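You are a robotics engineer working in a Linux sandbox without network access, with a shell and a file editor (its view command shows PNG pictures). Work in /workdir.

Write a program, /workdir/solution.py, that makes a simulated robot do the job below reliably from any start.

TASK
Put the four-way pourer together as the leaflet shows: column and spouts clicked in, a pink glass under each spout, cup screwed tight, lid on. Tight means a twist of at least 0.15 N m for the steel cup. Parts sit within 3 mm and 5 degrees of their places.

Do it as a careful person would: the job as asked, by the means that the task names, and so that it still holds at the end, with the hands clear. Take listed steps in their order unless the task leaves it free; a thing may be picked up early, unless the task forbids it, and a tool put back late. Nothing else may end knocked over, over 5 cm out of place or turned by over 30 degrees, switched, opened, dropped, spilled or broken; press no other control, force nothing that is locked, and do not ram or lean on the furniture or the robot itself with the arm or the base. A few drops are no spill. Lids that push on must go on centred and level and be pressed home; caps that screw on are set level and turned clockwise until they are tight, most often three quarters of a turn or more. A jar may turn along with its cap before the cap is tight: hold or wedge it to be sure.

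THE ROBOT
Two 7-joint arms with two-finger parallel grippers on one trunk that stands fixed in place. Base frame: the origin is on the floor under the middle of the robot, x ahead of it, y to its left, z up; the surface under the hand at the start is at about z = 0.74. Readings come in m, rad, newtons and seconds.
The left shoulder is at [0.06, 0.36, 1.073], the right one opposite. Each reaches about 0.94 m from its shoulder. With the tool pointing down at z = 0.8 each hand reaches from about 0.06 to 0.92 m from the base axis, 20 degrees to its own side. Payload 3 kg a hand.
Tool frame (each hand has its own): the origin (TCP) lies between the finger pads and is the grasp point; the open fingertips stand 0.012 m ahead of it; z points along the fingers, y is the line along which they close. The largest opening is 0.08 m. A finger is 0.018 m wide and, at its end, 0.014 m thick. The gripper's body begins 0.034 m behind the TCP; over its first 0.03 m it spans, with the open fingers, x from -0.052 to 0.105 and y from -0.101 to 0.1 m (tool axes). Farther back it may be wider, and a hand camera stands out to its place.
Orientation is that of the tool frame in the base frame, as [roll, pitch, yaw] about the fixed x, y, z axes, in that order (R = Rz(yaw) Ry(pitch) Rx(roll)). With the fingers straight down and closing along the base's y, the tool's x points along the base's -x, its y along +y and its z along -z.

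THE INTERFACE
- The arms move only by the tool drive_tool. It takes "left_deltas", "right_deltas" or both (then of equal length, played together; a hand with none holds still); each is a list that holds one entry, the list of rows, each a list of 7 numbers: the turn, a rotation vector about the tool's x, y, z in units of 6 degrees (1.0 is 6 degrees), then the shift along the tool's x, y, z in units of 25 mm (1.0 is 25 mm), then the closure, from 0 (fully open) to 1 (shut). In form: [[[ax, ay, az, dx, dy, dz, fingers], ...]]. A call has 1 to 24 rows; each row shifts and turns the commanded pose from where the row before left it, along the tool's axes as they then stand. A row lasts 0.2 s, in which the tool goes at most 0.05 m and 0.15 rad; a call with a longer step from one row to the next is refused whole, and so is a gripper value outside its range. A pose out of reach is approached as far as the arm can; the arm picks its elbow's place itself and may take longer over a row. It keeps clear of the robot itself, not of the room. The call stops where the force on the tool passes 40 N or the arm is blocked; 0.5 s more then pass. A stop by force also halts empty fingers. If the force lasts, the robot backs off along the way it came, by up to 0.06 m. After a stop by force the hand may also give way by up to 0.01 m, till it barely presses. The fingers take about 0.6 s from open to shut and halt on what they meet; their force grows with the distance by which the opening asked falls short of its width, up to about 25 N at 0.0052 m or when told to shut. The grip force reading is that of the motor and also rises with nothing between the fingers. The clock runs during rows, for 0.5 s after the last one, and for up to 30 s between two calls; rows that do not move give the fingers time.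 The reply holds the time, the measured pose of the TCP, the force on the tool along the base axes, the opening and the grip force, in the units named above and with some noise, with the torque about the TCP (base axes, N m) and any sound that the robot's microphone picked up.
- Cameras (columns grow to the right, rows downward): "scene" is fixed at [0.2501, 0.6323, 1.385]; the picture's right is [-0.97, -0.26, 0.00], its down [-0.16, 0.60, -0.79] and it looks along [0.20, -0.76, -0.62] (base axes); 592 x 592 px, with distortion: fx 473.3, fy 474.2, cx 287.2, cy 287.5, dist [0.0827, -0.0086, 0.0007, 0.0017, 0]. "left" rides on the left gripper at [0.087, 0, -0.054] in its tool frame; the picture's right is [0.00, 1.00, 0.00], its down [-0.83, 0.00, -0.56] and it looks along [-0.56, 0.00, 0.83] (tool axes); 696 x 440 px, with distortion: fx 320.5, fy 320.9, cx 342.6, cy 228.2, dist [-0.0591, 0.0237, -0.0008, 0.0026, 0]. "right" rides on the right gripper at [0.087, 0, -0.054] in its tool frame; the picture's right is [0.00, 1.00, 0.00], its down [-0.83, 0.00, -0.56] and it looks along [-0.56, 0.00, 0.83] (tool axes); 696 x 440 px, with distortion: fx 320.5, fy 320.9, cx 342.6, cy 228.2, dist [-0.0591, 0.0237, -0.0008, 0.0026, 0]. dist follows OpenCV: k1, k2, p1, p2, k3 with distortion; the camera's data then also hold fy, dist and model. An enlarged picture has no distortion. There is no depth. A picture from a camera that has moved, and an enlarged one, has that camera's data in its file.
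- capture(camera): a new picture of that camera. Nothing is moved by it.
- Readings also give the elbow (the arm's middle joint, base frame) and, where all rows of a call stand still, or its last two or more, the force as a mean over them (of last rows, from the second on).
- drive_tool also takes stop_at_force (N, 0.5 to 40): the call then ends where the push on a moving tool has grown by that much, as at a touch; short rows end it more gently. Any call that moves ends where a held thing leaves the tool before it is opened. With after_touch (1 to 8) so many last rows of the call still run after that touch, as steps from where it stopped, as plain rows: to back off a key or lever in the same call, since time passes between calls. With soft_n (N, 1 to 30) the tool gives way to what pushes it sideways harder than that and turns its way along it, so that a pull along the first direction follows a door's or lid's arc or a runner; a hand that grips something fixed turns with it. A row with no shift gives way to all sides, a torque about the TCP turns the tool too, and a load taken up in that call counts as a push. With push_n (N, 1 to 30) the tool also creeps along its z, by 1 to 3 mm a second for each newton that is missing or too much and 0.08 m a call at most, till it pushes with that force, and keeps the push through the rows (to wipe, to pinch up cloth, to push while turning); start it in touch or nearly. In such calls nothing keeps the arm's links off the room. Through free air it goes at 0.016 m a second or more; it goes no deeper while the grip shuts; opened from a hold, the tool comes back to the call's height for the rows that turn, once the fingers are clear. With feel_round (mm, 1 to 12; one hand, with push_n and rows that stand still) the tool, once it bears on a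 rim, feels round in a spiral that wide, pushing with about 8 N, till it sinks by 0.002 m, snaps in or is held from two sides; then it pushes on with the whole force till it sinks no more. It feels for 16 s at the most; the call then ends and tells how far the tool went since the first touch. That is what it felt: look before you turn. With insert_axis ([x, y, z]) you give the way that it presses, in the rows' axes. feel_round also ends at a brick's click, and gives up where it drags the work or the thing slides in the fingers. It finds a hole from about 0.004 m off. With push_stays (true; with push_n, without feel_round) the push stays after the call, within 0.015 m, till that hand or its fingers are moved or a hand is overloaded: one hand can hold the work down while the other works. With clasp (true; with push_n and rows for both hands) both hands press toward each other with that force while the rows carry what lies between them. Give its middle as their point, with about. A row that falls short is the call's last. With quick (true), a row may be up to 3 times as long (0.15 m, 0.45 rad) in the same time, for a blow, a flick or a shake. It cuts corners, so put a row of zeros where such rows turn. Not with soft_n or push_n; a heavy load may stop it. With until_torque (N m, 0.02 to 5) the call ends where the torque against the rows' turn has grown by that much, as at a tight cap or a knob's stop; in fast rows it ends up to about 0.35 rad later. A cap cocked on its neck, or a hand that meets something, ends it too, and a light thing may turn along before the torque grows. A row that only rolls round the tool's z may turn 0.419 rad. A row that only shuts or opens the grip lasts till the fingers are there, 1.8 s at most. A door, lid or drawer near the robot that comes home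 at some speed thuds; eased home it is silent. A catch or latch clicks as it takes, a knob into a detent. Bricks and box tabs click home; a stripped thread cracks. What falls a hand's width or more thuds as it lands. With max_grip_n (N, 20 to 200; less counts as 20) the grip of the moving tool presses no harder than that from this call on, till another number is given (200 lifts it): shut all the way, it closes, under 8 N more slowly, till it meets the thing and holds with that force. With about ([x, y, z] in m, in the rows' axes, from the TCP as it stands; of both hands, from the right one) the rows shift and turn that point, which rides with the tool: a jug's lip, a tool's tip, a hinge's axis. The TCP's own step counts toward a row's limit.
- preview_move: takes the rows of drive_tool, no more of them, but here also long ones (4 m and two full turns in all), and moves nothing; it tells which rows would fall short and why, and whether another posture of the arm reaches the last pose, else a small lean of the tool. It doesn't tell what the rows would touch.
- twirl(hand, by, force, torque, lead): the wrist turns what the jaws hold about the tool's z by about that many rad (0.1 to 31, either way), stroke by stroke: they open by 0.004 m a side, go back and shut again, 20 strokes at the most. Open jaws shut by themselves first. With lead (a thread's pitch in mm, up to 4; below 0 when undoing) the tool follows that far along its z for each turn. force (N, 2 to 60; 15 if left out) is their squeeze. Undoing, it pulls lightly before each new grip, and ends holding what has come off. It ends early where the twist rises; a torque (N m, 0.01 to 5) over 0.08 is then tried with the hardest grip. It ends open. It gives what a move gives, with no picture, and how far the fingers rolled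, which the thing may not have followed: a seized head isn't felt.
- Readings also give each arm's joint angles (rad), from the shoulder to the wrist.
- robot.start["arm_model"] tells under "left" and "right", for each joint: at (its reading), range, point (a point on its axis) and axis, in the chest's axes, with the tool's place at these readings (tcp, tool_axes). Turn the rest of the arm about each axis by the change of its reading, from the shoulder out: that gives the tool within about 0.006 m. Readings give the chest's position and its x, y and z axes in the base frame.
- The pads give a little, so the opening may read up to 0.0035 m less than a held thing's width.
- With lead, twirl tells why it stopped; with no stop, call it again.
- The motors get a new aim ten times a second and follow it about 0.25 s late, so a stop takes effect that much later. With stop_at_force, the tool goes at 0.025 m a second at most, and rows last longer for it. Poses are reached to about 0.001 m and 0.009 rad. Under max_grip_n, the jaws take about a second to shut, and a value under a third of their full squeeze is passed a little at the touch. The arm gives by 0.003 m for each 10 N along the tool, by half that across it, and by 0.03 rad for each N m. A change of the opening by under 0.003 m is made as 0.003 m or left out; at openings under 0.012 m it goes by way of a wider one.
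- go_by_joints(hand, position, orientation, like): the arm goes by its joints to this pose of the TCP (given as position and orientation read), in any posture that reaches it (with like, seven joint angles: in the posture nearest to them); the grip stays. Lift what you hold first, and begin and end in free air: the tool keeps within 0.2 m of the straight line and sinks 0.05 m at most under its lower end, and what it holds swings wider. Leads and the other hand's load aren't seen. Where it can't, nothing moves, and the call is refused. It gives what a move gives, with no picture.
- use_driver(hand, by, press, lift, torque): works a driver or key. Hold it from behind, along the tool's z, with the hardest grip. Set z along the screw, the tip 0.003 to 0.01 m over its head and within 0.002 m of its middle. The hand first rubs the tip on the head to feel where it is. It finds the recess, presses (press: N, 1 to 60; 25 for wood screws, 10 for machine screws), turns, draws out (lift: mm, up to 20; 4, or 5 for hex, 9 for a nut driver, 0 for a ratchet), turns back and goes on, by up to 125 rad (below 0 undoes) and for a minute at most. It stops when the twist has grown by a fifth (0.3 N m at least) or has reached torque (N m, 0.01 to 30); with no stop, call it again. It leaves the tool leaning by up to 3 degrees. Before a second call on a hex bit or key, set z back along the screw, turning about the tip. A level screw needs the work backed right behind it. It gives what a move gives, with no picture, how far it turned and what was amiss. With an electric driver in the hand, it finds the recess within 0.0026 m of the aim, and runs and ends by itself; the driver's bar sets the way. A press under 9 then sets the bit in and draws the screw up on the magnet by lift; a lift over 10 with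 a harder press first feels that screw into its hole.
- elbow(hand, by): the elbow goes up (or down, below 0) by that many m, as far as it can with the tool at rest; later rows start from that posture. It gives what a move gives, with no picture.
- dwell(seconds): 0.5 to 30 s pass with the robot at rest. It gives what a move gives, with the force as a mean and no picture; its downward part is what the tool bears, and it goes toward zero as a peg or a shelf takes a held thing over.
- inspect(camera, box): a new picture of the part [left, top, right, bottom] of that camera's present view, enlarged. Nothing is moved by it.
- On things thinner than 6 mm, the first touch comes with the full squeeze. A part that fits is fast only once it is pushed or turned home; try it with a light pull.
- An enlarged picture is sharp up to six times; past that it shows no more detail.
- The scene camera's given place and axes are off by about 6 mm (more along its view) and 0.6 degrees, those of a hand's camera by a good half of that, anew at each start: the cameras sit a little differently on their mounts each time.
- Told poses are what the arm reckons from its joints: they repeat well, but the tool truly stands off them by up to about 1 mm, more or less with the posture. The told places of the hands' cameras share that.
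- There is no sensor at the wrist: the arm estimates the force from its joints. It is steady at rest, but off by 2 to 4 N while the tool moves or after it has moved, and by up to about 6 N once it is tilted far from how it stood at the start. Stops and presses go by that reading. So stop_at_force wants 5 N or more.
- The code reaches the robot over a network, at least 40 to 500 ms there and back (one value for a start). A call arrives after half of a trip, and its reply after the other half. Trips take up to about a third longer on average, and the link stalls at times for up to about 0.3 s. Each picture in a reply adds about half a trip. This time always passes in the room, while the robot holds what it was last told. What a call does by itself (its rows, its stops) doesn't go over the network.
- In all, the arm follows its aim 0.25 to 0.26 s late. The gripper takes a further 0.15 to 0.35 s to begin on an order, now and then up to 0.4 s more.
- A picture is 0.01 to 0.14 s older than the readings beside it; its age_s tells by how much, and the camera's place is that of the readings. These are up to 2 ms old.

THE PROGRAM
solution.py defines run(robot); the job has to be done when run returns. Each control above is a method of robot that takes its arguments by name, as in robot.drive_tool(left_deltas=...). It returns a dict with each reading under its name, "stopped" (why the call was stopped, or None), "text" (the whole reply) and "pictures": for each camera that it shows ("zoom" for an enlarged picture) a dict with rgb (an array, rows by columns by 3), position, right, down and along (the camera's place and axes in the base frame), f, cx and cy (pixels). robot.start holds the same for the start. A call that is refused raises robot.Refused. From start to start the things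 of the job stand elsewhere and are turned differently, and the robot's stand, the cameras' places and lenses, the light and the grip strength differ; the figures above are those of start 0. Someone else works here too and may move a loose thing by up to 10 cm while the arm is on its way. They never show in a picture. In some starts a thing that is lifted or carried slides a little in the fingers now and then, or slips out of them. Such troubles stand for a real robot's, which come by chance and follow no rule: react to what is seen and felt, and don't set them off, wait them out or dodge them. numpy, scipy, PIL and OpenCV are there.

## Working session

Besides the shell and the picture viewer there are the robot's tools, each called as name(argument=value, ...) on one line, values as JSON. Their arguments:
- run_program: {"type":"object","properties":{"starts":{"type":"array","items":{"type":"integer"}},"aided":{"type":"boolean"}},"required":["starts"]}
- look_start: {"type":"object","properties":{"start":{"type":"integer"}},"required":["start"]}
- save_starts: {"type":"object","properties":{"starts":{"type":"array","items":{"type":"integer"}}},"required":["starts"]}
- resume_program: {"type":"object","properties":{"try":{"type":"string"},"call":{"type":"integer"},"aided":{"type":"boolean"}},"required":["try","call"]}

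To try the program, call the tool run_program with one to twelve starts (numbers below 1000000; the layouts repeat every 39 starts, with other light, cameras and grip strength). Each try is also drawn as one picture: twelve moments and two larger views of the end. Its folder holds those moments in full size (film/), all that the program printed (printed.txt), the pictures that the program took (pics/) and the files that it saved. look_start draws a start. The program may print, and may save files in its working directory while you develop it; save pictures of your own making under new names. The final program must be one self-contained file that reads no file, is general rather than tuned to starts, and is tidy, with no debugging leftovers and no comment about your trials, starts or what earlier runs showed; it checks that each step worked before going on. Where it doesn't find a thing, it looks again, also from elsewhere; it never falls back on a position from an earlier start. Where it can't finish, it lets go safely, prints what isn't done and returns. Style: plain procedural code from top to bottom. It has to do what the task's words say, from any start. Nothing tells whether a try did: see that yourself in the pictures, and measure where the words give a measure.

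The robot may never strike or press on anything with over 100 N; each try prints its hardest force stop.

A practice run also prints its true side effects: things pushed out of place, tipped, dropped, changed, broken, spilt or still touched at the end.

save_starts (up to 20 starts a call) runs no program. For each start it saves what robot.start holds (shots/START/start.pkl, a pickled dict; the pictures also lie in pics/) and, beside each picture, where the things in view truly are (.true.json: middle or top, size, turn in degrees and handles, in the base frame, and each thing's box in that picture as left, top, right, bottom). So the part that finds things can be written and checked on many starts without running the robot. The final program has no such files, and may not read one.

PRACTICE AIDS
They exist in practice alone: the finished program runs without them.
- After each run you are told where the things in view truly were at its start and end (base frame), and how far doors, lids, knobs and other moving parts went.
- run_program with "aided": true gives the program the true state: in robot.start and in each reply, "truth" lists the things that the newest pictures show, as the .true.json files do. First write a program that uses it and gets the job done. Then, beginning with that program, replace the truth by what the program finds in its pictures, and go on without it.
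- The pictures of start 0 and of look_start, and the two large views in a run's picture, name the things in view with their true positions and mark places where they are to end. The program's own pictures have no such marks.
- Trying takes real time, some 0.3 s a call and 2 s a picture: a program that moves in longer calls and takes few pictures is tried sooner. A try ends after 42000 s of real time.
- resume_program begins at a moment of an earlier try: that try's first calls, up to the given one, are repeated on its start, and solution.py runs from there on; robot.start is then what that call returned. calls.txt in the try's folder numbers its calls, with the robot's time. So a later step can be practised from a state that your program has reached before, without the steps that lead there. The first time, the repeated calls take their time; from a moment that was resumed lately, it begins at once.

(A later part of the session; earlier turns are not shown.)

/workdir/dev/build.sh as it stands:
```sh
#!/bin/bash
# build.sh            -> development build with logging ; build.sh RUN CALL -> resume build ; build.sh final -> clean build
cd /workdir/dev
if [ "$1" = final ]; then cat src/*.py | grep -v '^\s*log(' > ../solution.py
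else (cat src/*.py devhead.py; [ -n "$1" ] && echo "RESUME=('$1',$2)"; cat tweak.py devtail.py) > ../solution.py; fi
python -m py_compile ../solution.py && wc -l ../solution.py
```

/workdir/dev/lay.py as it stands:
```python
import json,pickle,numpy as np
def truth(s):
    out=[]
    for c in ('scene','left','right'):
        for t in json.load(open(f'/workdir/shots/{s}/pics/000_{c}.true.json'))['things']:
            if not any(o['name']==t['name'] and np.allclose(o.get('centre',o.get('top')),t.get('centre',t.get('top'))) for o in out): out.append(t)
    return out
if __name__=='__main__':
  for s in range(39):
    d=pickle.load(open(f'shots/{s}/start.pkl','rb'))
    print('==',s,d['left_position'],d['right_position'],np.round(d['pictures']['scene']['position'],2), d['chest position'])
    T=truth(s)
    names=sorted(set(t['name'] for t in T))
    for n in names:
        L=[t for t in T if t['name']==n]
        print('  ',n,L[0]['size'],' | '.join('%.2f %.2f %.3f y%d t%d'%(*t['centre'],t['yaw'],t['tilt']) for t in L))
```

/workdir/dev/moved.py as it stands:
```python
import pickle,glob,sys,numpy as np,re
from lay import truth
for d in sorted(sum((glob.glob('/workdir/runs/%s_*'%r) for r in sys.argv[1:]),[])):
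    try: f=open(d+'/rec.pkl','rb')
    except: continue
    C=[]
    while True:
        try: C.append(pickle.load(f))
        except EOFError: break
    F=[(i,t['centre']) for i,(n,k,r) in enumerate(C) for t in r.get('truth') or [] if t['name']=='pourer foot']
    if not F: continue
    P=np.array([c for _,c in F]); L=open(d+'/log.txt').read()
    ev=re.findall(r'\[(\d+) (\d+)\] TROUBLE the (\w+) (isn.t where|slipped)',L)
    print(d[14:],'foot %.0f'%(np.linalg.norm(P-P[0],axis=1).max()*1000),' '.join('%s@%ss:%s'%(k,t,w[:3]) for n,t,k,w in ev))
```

run_program(starts=[133,134,135,136,137,138,151,152,153,154], aided=true)

```text
start 133: the program ran to its end; ended at 1003 s after 493 calls; force stops 0; side effects: none; picture: runs/042_start133/film.png
truly, at the start (base frame, m): pourer foot middle [0.616, -0.106, 0.761], turned -4.0 degrees; red cross piece middle [0.702, 0.16, 0.746], turned -178.0 degrees; pink shot glass middle [0.61, -0.484, 0.772], turned 126.0 degrees; pink shot glass middle [0.49, -0.443, 0.772], turned -40.0 degrees; pink shot glass middle [0.451, -0.186, 0.772], turned -11.0 degrees; pink shot glass middle [0.547, -0.271, 0.772], turned 13.0 degrees; red lid middle [0.616, -0.387, 0.754], turned -104.0 degrees; square column middle [0.493, 0.136, 0.801], turned -90.0 degrees; spout middle [0.657, 0.031, 0.749], turned -151.0 degrees; spout middle [0.374, 0.014, 0.749], turned -140.0 degrees; spout middle [0.458, -0.021, 0.749], turned -147.0 degrees; spout middle [0.405, 0.301, 0.749], turned 134.0 degrees; steel cup middle [0.66, -0.278, 0.768], turned -46.0 degrees; pourer leaflet middle [0.91, -0.043, 0.873], turned -87.0 degrees; shot glass middle [0.853, -0.366, 0.772], turned 127.0 degrees; shot glass middle [0.853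, -0.428, 0.772], turned 164.0 degrees
truly, at the end (base frame, m): pourer foot middle [0.617, -0.106, 0.761], turned -4.0 degrees; red cross piece middle [0.617, -0.106, 0.856], turned 176.0 degrees; pink shot glass middle [0.677, -0.11, 0.786], turned -148.0 degrees; pink shot glass middle [0.621, -0.045, 0.786], turned 46.0 degrees; pink shot glass middle [0.557, -0.102, 0.786], turned -129.0 degrees; pink shot glass middle [0.613, -0.164, 0.786], turned -58.0 degrees; red lid middle [0.617, -0.106, 0.938], turned -62.0 degrees; square column middle [0.617, -0.106, 0.818], turned 176.0 degrees; spout middle [0.613, -0.166, 0.861], turned -36.0 degrees; spout middle [0.557, -0.102, 0.861], turned -103.0 degrees; spout middle [0.677, -0.11, 0.861], turned 145.0 degrees; spout middle [0.621, -0.046, 0.861], turned 120.0 degrees; steel cup middle [0.617, -0.106, 0.897], turned 46.0 degrees
Trouble: the spout wasn't between the fingers
The pourer is done.

start 134: the program ran to its end; ended at 1061 s after 508 calls; force stops 0; side effects: none; picture: runs/042_start134/film.png
truly, at the start (base frame, m): pourer foot middle [0.573, -0.197, 0.761], turned -94.0 degrees; red cross piece middle [0.646, 0.058, 0.746], turned -79.0 degrees; pink shot glass middle [0.43, -0.103, 0.772], turned 132.0 degrees; pink shot glass middle [0.665, -0.345, 0.772], turned 43.0 degrees; pink shot glass middle [0.562, -0.356, 0.772], turned 126.0 degrees; pink shot glass middle [0.553, -0.457, 0.772], turned -71.0 degrees; red lid middle [0.436, -0.517, 0.754], turned -90.0 degrees; square column middle [0.493, 0.086, 0.801], turned -90.0 degrees; spout middle [0.361, 0.125, 0.749], turned -158.0 degrees; spout middle [0.398, -0.019, 0.749], turned 155.0 degrees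; spout middle [0.479, 0.223, 0.749], turned -156.0 degrees; spout middle [0.629, -0.062, 0.749], turned 87.0 degrees; steel cup middle [0.414, -0.388, 0.768], turned 144.0 degrees; pourer leaflet middle [0.89, 0.003, 0.873], turned -82.0 degrees
truly, at the end (base frame, m): pourer foot middle [0.573, -0.197, 0.761], turned -94.0 degrees; red cross piece middle [0.573, -0.197, 0.856], turned 176.0 degrees; pink shot glass middle [0.514, -0.194, 0.786], turned 14.0 degrees; pink shot glass middle [0.57, -0.257, 0.786], turned -98.0 degrees; pink shot glass middle [0.578, -0.137, 0.786], turned 145.0 degrees; pink shot glass middle [0.634, -0.201, 0.786], turned 15.0 degrees; red lid middle [0.573, -0.197, 0.938], turned -3.0 degrees; square column middle [0.573, -0.197, 0.818], turned 176.0 degrees; spout middle [0.513, -0.193, 0.861], turned -102.0 degrees; spout middle [0.569, -0.256, 0.861], turned 51.0 degrees; spout middle [0.577, -0.137, 0.861], turned 55.0 degrees; spout middle [0.633, -0.201, 0.861], turned 59.0 degrees; steel cup middle [0.573, -0.197, 0.897], turned -82.0 degrees
Trouble: the spout isn't where it was
The pourer is done.

start 135: the program ran to its end; ended at 1036 s after 497 calls; force stops 0; side effects: none; picture: runs/042_start135/film.png
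truly, at the start (base frame, m): pourer foot middle [0.555, -0.147, 0.761], turned -90.0 degrees; red cross piece middle [0.663, 0.148, 0.746], turned -3.0 degrees; pink shot glass middle [0.585, -0.371, 0.772], turned -60.0 degrees; pink shot glass middle [0.553, -0.502, 0.772], turned -67.0 degrees; pink shot glass middle [0.393, -0.237, 0.772], turned 137.0 degrees; pink shot glass middle [0.425, -0.348, 0.772], turned 4.0 degrees; red lid middle [0.415, -0.477, 0.754], turned -13.0 degrees; square column middle [0.493, 0.136, 0.801], turned -90.0 degrees; spout middle [0.465, -0.008, 0.749], turned 154.0 degrees; spout middle [0.388, -0.004, 0.749], turned 87.0 degrees; spout middle [0.555, 0.219, 0.749], turned 152.0 degrees; spout middle [0.588, -0.012, 0.749], turned -164.0 degrees; steel cup middle [0.698, -0.372, 0.768], turned 156.0 degrees; pourer leaflet middle [0.88, -0.035, 0.873], turned -86.0 degrees
truly, at the end (base frame, m): pourer foot middle [0.555, -0.147, 0.761], turned -90.0 degrees; red cross piece middle [0.555, -0.147, 0.856], turned 0.0 degrees; pink shot glass middle [0.555, -0.208, 0.786], turned -167.0 degrees; pink shot glass middle [0.496, -0.147, 0.786], turned 178.0 degrees; pink shot glass middle [0.555, -0.086, 0.786], turned -179.0 degrees; pink shot glass middle [0.615, -0.146, 0.786], turned 26.0 degrees; red lid middle [0.555, -0.147, 0.938], turned 102.0 degrees; square column middle [0.555, -0.147, 0.818], turned -180.0 degrees; spout middle [0.556, -0.207, 0.861], turned 68.0 degrees; spout middle [0.555, -0.087, 0.861], turned -121.0 degrees; spout middle [0.615, -0.146, 0.861], turned 14.0 degrees; spout middle [0.495, -0.147, 0.861], turned -84.0 degrees; steel cup middle [0.555, -0.147, 0.897], turned -64.0 degrees
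Trouble: the glass slipped out of the fingers
The pourer is done.

start 136: the program ran to its end; ended at 921 s after 497 calls; force stops 0; side effects: none; picture: runs/042_start136/film.png
truly, at the start (base frame, m): pourer foot middle [0.341, -0.066, 0.761], turned -95.0 degrees; red cross piece middle [0.539, 0.141, 0.746], turned -83.0 degrees; pink shot glass middle [0.505, -0.063, 0.772], turned 92.0 degrees; pink shot glass middle [0.417, -0.27, 0.772], turned 152.0 degrees; pink shot glass middle [0.239, -0.289, 0.772], turned 120.0 degrees; pink shot glass middle [0.347, -0.387, 0.772], turned -120.0 degrees; red lid middle [0.49, -0.357, 0.754], turned 33.0 degrees; square column middle [0.393, 0.186, 0.801], turned -90.0 degrees; spout middle [0.411, 0.307, 0.749], turned 145.0 degrees; spout middle [0.469, 0.293, 0.749], turned 106.0 degrees; spout middle [0.278, 0.281, 0.749], turned 127.0 degrees; spout middle [0.277, 0.336, 0.749], turned 129.0 degrees; steel cup middle [0.518, -0.215, 0.768], turned 2.0 degrees; pourer leaflet middle [0.759, 0.076, 0.873], turned -87.0 degrees; shot glass middle [0.753, -0.378, 0.772], turned 164.0 degrees; shot glass middle [0.753, -0.44, 0.772], turned -159.0 degrees
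truly, at the end (base frame, m): pourer foot middle [0.322, -0.028, 0.761], turned -90.0 degrees; red cross piece middle [0.322, -0.028, 0.856], turned -179.0 degrees; pink shot glass middle [0.382, -0.029, 0.786], turned 115.0 degrees; pink shot glass middle [0.321, 0.032, 0.786], turned -139.0 degrees; pink shot glass middle [0.323, -0.086, 0.786], turned 32.0 degrees; pink shot glass middle [0.261, -0.029, 0.786], turned 38.0 degrees; red lid middle [0.323, -0.028, 0.938], turned 78.0 degrees; square column middle [0.322, -0.028, 0.818], turned -89.0 degrees; spout middle [0.382, -0.027, 0.861], turned -120.0 degrees; spout middle [0.323, -0.088, 0.861], turned -9.0 degrees; spout middle [0.262, -0.029, 0.861], turned -74.0 degrees; spout middle [0.321, 0.032, 0.861], turned 54.0 degrees; steel cup middle [0.322, -0.028, 0.897], turned -35.0 degrees
Trouble: not found: glass
The pourer is done.

start 137: the program ran to its end; ended at 1136 s after 529 calls; force stops 0; side effects: none; picture: runs/042_start137/film.png
truly, at the start (base frame, m): pourer foot middle [0.427, -0.112, 0.761], turned -86.0 degrees; red cross piece middle [0.593, 0.166, 0.746], turned -90.0 degrees; pink shot glass middle [0.339, -0.264, 0.772], turned 87.0 degrees; pink shot glass middle [0.371, -0.364, 0.772], turned -165.0 degrees; pink shot glass middle [0.602, -0.029, 0.772], turned -49.0 degrees; pink shot glass middle [0.544, -0.264, 0.772], turned -124.0 degrees; red lid middle [0.5, -0.379, 0.754], turned 54.0 degrees; square column middle [0.443, 0.186, 0.801], turned -90.0 degrees; spout middle [0.495, 0.028, 0.749], turned -105.0 degrees; spout middle [0.57, 0.059, 0.749], turned 91.0 degrees; spout middle [0.344, 0.17, 0.749], turned 6.0 degrees; spout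 middle [0.483, 0.243, 0.749], turned 178.0 degrees; steel cup middle [0.68, -0.393, 0.768], turned -9.0 degrees; pourer leaflet middle [0.809, 0.108, 0.873], turned -82.0 degrees; shot glass middle [0.803, -0.254, 0.772], turned 90.0 degrees
truly, at the end (base frame, m): pourer foot middle [0.427, -0.111, 0.761], turned -86.0 degrees; red cross piece middle [0.427, -0.111, 0.856], turned -176.0 degrees; pink shot glass middle [0.367, -0.116, 0.786], turned -109.0 degrees; pink shot glass middle [0.487, -0.107, 0.786], turned -139.0 degrees; pink shot glass middle [0.431, -0.172, 0.786], turned -136.0 degrees; pink shot glass middle [0.423, -0.051, 0.786], turned -30.0 degrees; red lid middle [0.427, -0.111, 0.938], turned 85.0 degrees; square column middle [0.427, -0.111, 0.818], turned -176.0 degrees; spout middle [0.423, -0.051, 0.861], turned 103.0 degrees; spout middle [0.367, -0.115, 0.861], turned -119.0 degrees; spout middle [0.431, -0.171, 0.861], turned 34.0 degrees; spout middle [0.487, -0.107, 0.861], turned 108.0 degrees; steel cup middle [0.427, -0.111, 0.897], turned 175.0 degrees
Trouble: the glass isn't where it was
The pourer is done.

start 138: the program ran to its end; ended at 1141 s after 542 calls; force stops 0; side effects: none; picture: runs/042_start138/film.png
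truly, at the start (base frame, m): pourer foot middle [0.459, -0.137, 0.761], turned 91.0 degrees; red cross piece middle [0.636, 0.133, 0.746], turned 21.0 degrees; pink shot glass middle [0.479, -0.282, 0.772], turned 105.0 degrees; pink shot glass middle [0.504, -0.362, 0.772], turned 83.0 degrees; pink shot glass middle [0.403, -0.52, 0.772], turned 99.0 degrees; pink shot glass middle [0.608, -0.05, 0.772], turned 69.0 degrees; red lid middle [0.384, -0.364, 0.754], turned -156.0 degrees; square column middle [0.443, 0.136, 0.801], turned -90.0 degrees; spout middle [0.511, 0.272, 0.749], turned 30.0 degrees; spout middle [0.394, 0.244, 0.749], turned 112.0 degrees; spout middle [0.322, -0.073, 0.749], turned 132.0 degrees; spout middle [0.69, -0.028, 0.749], turned 113.0 degrees; steel cup middle [0.65, -0.306, 0.768], turned -150.0 degrees; pourer leaflet middle [0.853, 0.043, 0.873], turned -88.0 degrees
truly, at the end (base frame, m): pourer foot middle [0.459, -0.137, 0.761], turned 91.0 degrees; red cross piece middle [0.459, -0.137, 0.856], turned 1.0 degrees; pink shot glass middle [0.399, -0.137, 0.786], turned -142.0 degrees; pink shot glass middle [0.459, -0.197, 0.786], turned 16.0 degrees; pink shot glass middle [0.458, -0.079, 0.786], turned 122.0 degrees; pink shot glass middle [0.52, -0.137, 0.786], turned 69.0 degrees; red lid middle [0.459, -0.137, 0.938], turned -133.0 degrees; square column middle [0.459, -0.137, 0.818], turned -180.0 degrees; spout middle [0.458, -0.077, 0.861], turned -98.0 degrees; spout middle [0.399, -0.137, 0.861], turned 37.0 degrees; spout middle [0.46, -0.197, 0.861], turned -76.0 degrees; spout middle [0.519, -0.136, 0.861], turned 60.0 degrees; steel cup middle [0.459, -0.137, 0.897], turned -122.0 degrees
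Trouble: the spout has something in the hand's way
Trouble: the spout has something in the hand's way
The pourer is done.

start 151: the program ran to its end; ended at 1065 s after 546 calls; force stops 0; side effects: none; picture: runs/042_start151/film.png
truly, at the start (base frame, m): pourer foot middle [0.559, -0.115, 0.761], turned -88.0 degrees; red cross piece middle [0.625, 0.252, 0.746], turned -29.0 degrees; pink shot glass middle [0.412, -0.121, 0.772], turned -107.0 degrees; pink shot glass middle [0.76, -0.242, 0.772], turned -155.0 degrees; pink shot glass middle [0.562, 0.029, 0.772], turned 10.0 degrees; pink shot glass middle [0.492, -0.356, 0.772], turned -160.0 degrees; red lid middle [0.662, -0.406, 0.754], turned 41.0 degrees; square column middle [0.493, 0.186, 0.801], turned -90.0 degrees; spout middle [0.385, 0.045, 0.749], turned -121.0 degrees; spout middle [0.386, 0.203, 0.749], turned 158.0 degrees; spout middle [0.695, 0.048, 0.749], turned 143.0 degrees; spout middle [0.349, 0.164, 0.749], turned 144.0 degrees; steel cup middle [0.594, -0.291, 0.768], turned -98.0 degrees; pourer leaflet middle [0.874, 0.026, 0.873], turned -95.0 degrees; shot glass middle [0.853, -0.316, 0.772], turned 127.0 degrees; shot glass middle [0.853, -0.378, 0.772], turned 164.0 degrees
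truly, at the end (base frame, m): pourer foot middle [0.558, -0.114, 0.761], turned -88.0 degrees; red cross piece middle [0.558, -0.114, 0.856], turned 2.0 degrees; pink shot glass middle [0.5, -0.117, 0.786], turned 119.0 degrees; pink shot glass middle [0.556, -0.054, 0.786], turned 139.0 degrees; pink shot glass middle [0.618, -0.113, 0.786], turned -11.0 degrees; pink shot glass middle [0.56, -0.175, 0.786], turned 105.0 degrees; red lid middle [0.559, -0.114, 0.938], turned 110.0 degrees; square column middle [0.558, -0.114, 0.818], turned -178.0 degrees; spout middle [0.556, -0.054, 0.861], turned 33.0 degrees; spout middle [0.56, -0.174, 0.861], turned 163.0 degrees; spout middle [0.618, -0.112, 0.861], turned -127.0 degrees; spout middle [0.498, -0.116, 0.861], turned -35.0 degrees; steel cup middle [0.558, -0.114, 0.897], turned 64.0 degrees
Trouble: the cup slipped out of the fingers
Trouble: the glass isn't where it was
Trouble: the glass slipped out of the fingers
The pourer is done.

start 152: the program ran to its end; ended at 889 s after 469 calls; force stops 0; side effects: none; picture: runs/042_start152/film.png
truly, at the start (base frame, m): pourer foot middle [0.648, -0.124, 0.761], turned -3.0 degrees; red cross piece middle [0.647, 0.164, 0.746], turned 154.0 degrees; pink shot glass middle [0.592, -0.304, 0.772], turned -102.0 degrees; pink shot glass middle [0.761, -0.278, 0.772], turned 25.0 degrees; pink shot glass middle [0.435, -0.088, 0.772], turned -138.0 degrees; pink shot glass middle [0.637, -0.483, 0.772], turned 99.0 degrees; red lid middle [0.442, -0.464, 0.754], turned -151.0 degrees; square column middle [0.493, 0.136, 0.801], turned -90.0 degrees; spout middle [0.46, 0.264, 0.749], turned 43.0 degrees; spout middle [0.381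, 0.242, 0.749], turned 113.0 degrees; spout middle [0.471, -0.205, 0.749], turned 104.0 degrees; spout middle [0.358, -0.039, 0.749], turned -93.0 degrees; steel cup middle [0.688, -0.382, 0.768], turned -90.0 degrees; pourer leaflet middle [0.893, 0.008, 0.873], turned -96.0 degrees; shot glass middle [0.853, -0.366, 0.772], turned 127.0 degrees; shot glass middle [0.853, -0.428, 0.772], turned 164.0 degrees
truly, at the end (base frame, m): pourer foot middle [0.648, -0.124, 0.761], turned -3.0 degrees; red cross piece middle [0.648, -0.124, 0.856], turned 177.0 degrees; pink shot glass middle [0.645, -0.184, 0.786], turned -150.0 degrees; pink shot glass middle [0.588, -0.121, 0.786], turned -135.0 degrees; pink shot glass middle [0.709, -0.127, 0.786], turned -165.0 degrees; pink shot glass middle [0.651, -0.063, 0.786], turned -61.0 degrees; red lid middle [0.648, -0.123, 0.938], turned -105.0 degrees; square column middle [0.648, -0.124, 0.818], turned 176.0 degrees; spout middle [0.645, -0.184, 0.861], turned -101.0 degrees; spout middle [0.651, -0.064, 0.861], turned -61.0 degrees; spout middle [0.588, -0.121, 0.861], turned 25.0 degrees; spout middle [0.708, -0.127, 0.861], turned 10.0 degrees; steel cup middle [0.648, -0.124, 0.897], turned -113.0 degrees
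The pourer is done.

start 153: the program ran to its end; ended at 1072 s after 523 calls; force stops 0; side effects: none; picture: runs/042_start153/film.png
truly, at the start (base frame, m): pourer foot middle [0.693, -0.116, 0.761], turned 8.0 degrees; red cross piece middle [0.691, 0.152, 0.746], turned -175.0 degrees; pink shot glass middle [0.466, -0.001, 0.772], turned 144.0 degrees; pink shot glass middle [0.544, -0.088, 0.772], turned 168.0 degrees; pink shot glass middle [0.457, -0.249, 0.772], turned 58.0 degrees; pink shot glass middle [0.504, -0.488, 0.772], turned -171.0 degrees; red lid middle [0.816, -0.418, 0.754], turned 163.0 degrees; square column middle [0.543, 0.136, 0.801], turned -90.0 degrees; spout middle [0.55, 0.004, 0.749], turned -97.0 degrees; spout middle [0.737, 0.033, 0.749], turned -154.0 degrees; spout middle [0.612, 0.028, 0.749], turned -176.0 degrees; spout middle [0.429, 0.073, 0.749], turned 141.0 degrees; steel cup middle [0.597, -0.381, 0.768], turned 71.0 degrees; pourer leaflet middle [0.941, 0.067, 0.873], turned -95.0 degrees
truly, at the end (base frame, m): pourer foot middle [0.693, -0.116, 0.761], turned 8.0 degrees; red cross piece middle [0.693, -0.115, 0.856], turned 98.0 degrees; pink shot glass middle [0.684, -0.056, 0.786], turned 128.0 degrees; pink shot glass middle [0.753, -0.108, 0.786], turned 130.0 degrees; pink shot glass middle [0.702, -0.175, 0.786], turned -25.0 degrees; pink shot glass middle [0.634, -0.124, 0.786], turned 84.0 degrees; red lid middle [0.693, -0.116, 0.938], turned 165.0 degrees; square column middle [0.693, -0.116, 0.818], turned -172.0 degrees; spout middle [0.633, -0.123, 0.861], turned -164.0 degrees; spout middle [0.752, -0.107, 0.861], turned 134.0 degrees; spout middle [0.701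, -0.175, 0.861], turned -91.0 degrees; spout middle [0.685, -0.056, 0.861], turned -141.0 degrees; steel cup middle [0.693, -0.116, 0.897], turned -39.0 degrees
The pourer is done.

start 154: the program ran to its end; ended at 1035 s after 486 calls; force stops 0; side effects: none; picture: runs/042_start154/film.png
truly, at the start (base frame, m): pourer foot middle [0.697, 0.013, 0.761], turned 99.0 degrees; red cross piece middle [0.685, 0.236, 0.746], turned 79.0 degrees; pink shot glass middle [0.552, -0.164, 0.772], turned 140.0 degrees; pink shot glass middle [0.678, -0.22, 0.772], turned -170.0 degrees; pink shot glass middle [0.501, -0.313, 0.772], turned -176.0 degrees; pink shot glass middle [0.47, -0.133, 0.772], turned 130.0 degrees; red lid middle [0.708, -0.325, 0.754], turned -90.0 degrees; square column middle [0.543, 0.186, 0.801], turned -90.0 degrees; spout middle [0.452, 0.0, 0.749], turned 102.0 degrees; spout middle [0.531, 0.036, 0.749], turned 121.0 degrees; spout middle [0.51, -0.045, 0.749], turned -102.0 degrees; spout middle [0.429, 0.047, 0.749], turned 175.0 degrees; steel cup middle [0.456, -0.457, 0.767], turned -158.0 degrees; pourer leaflet middle [0.939, 0.041, 0.873], turned -88.0 degrees
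truly, at the end (base frame, m): pourer foot middle [0.697, 0.013, 0.761], turned 99.0 degrees; red cross piece middle [0.696, 0.013, 0.856], turned 99.0 degrees; pink shot glass middle [0.706, -0.047, 0.786], turned 125.0 degrees; pink shot glass middle [0.689, 0.073, 0.786], turned -117.0 degrees; pink shot glass middle [0.638, 0.004, 0.786], turned -169.0 degrees; pink shot glass middle [0.756, 0.022, 0.786], turned -109.0 degrees; red lid middle [0.697, 0.013, 0.938], turned -58.0 degrees; square column middle [0.697, 0.013, 0.818], turned -81.0 degrees; spout middle [0.687, 0.072, 0.861], turned 47.0 degrees; spout middle [0.706, -0.046, 0.861], turned 134.0 degrees; spout middle [0.637, 0.004, 0.861], turned 158.0 degrees; spout middle [0.756, 0.022, 0.861], turned -99.0 degrees; steel cup middle [0.697, 0.013, 0.897], turned -2.0 degrees
The pourer is done.
```

```bash
cd /workdir/dev && export OMP_NUM_THREADS=1 && python moved.py 042; ./build.sh final; python lint.py; awk 'length>120' ../solution.py; wc -l ../solution.py; cp ../solution.py final_043.py
```

```text
042_start133 foot 1 
042_start134 foot 0 spout@366s:isn
042_start135 foot 0 glass@458s:sli
042_start136 foot 42 
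042_start137 foot 1 glass@539s:isn
042_start138 foot 0 
042_start151 foot 1 cup@175s:sli glass@540s:isn glass@589s:sli
042_start152 foot 0 
042_start153 foot 0 
042_start154 foot 0 
1642 ../solution.py
UNDEFINED retire trouble
UNDEFINED run trouble
unused {'run'}
blank 0
1642 ../solution.py
```

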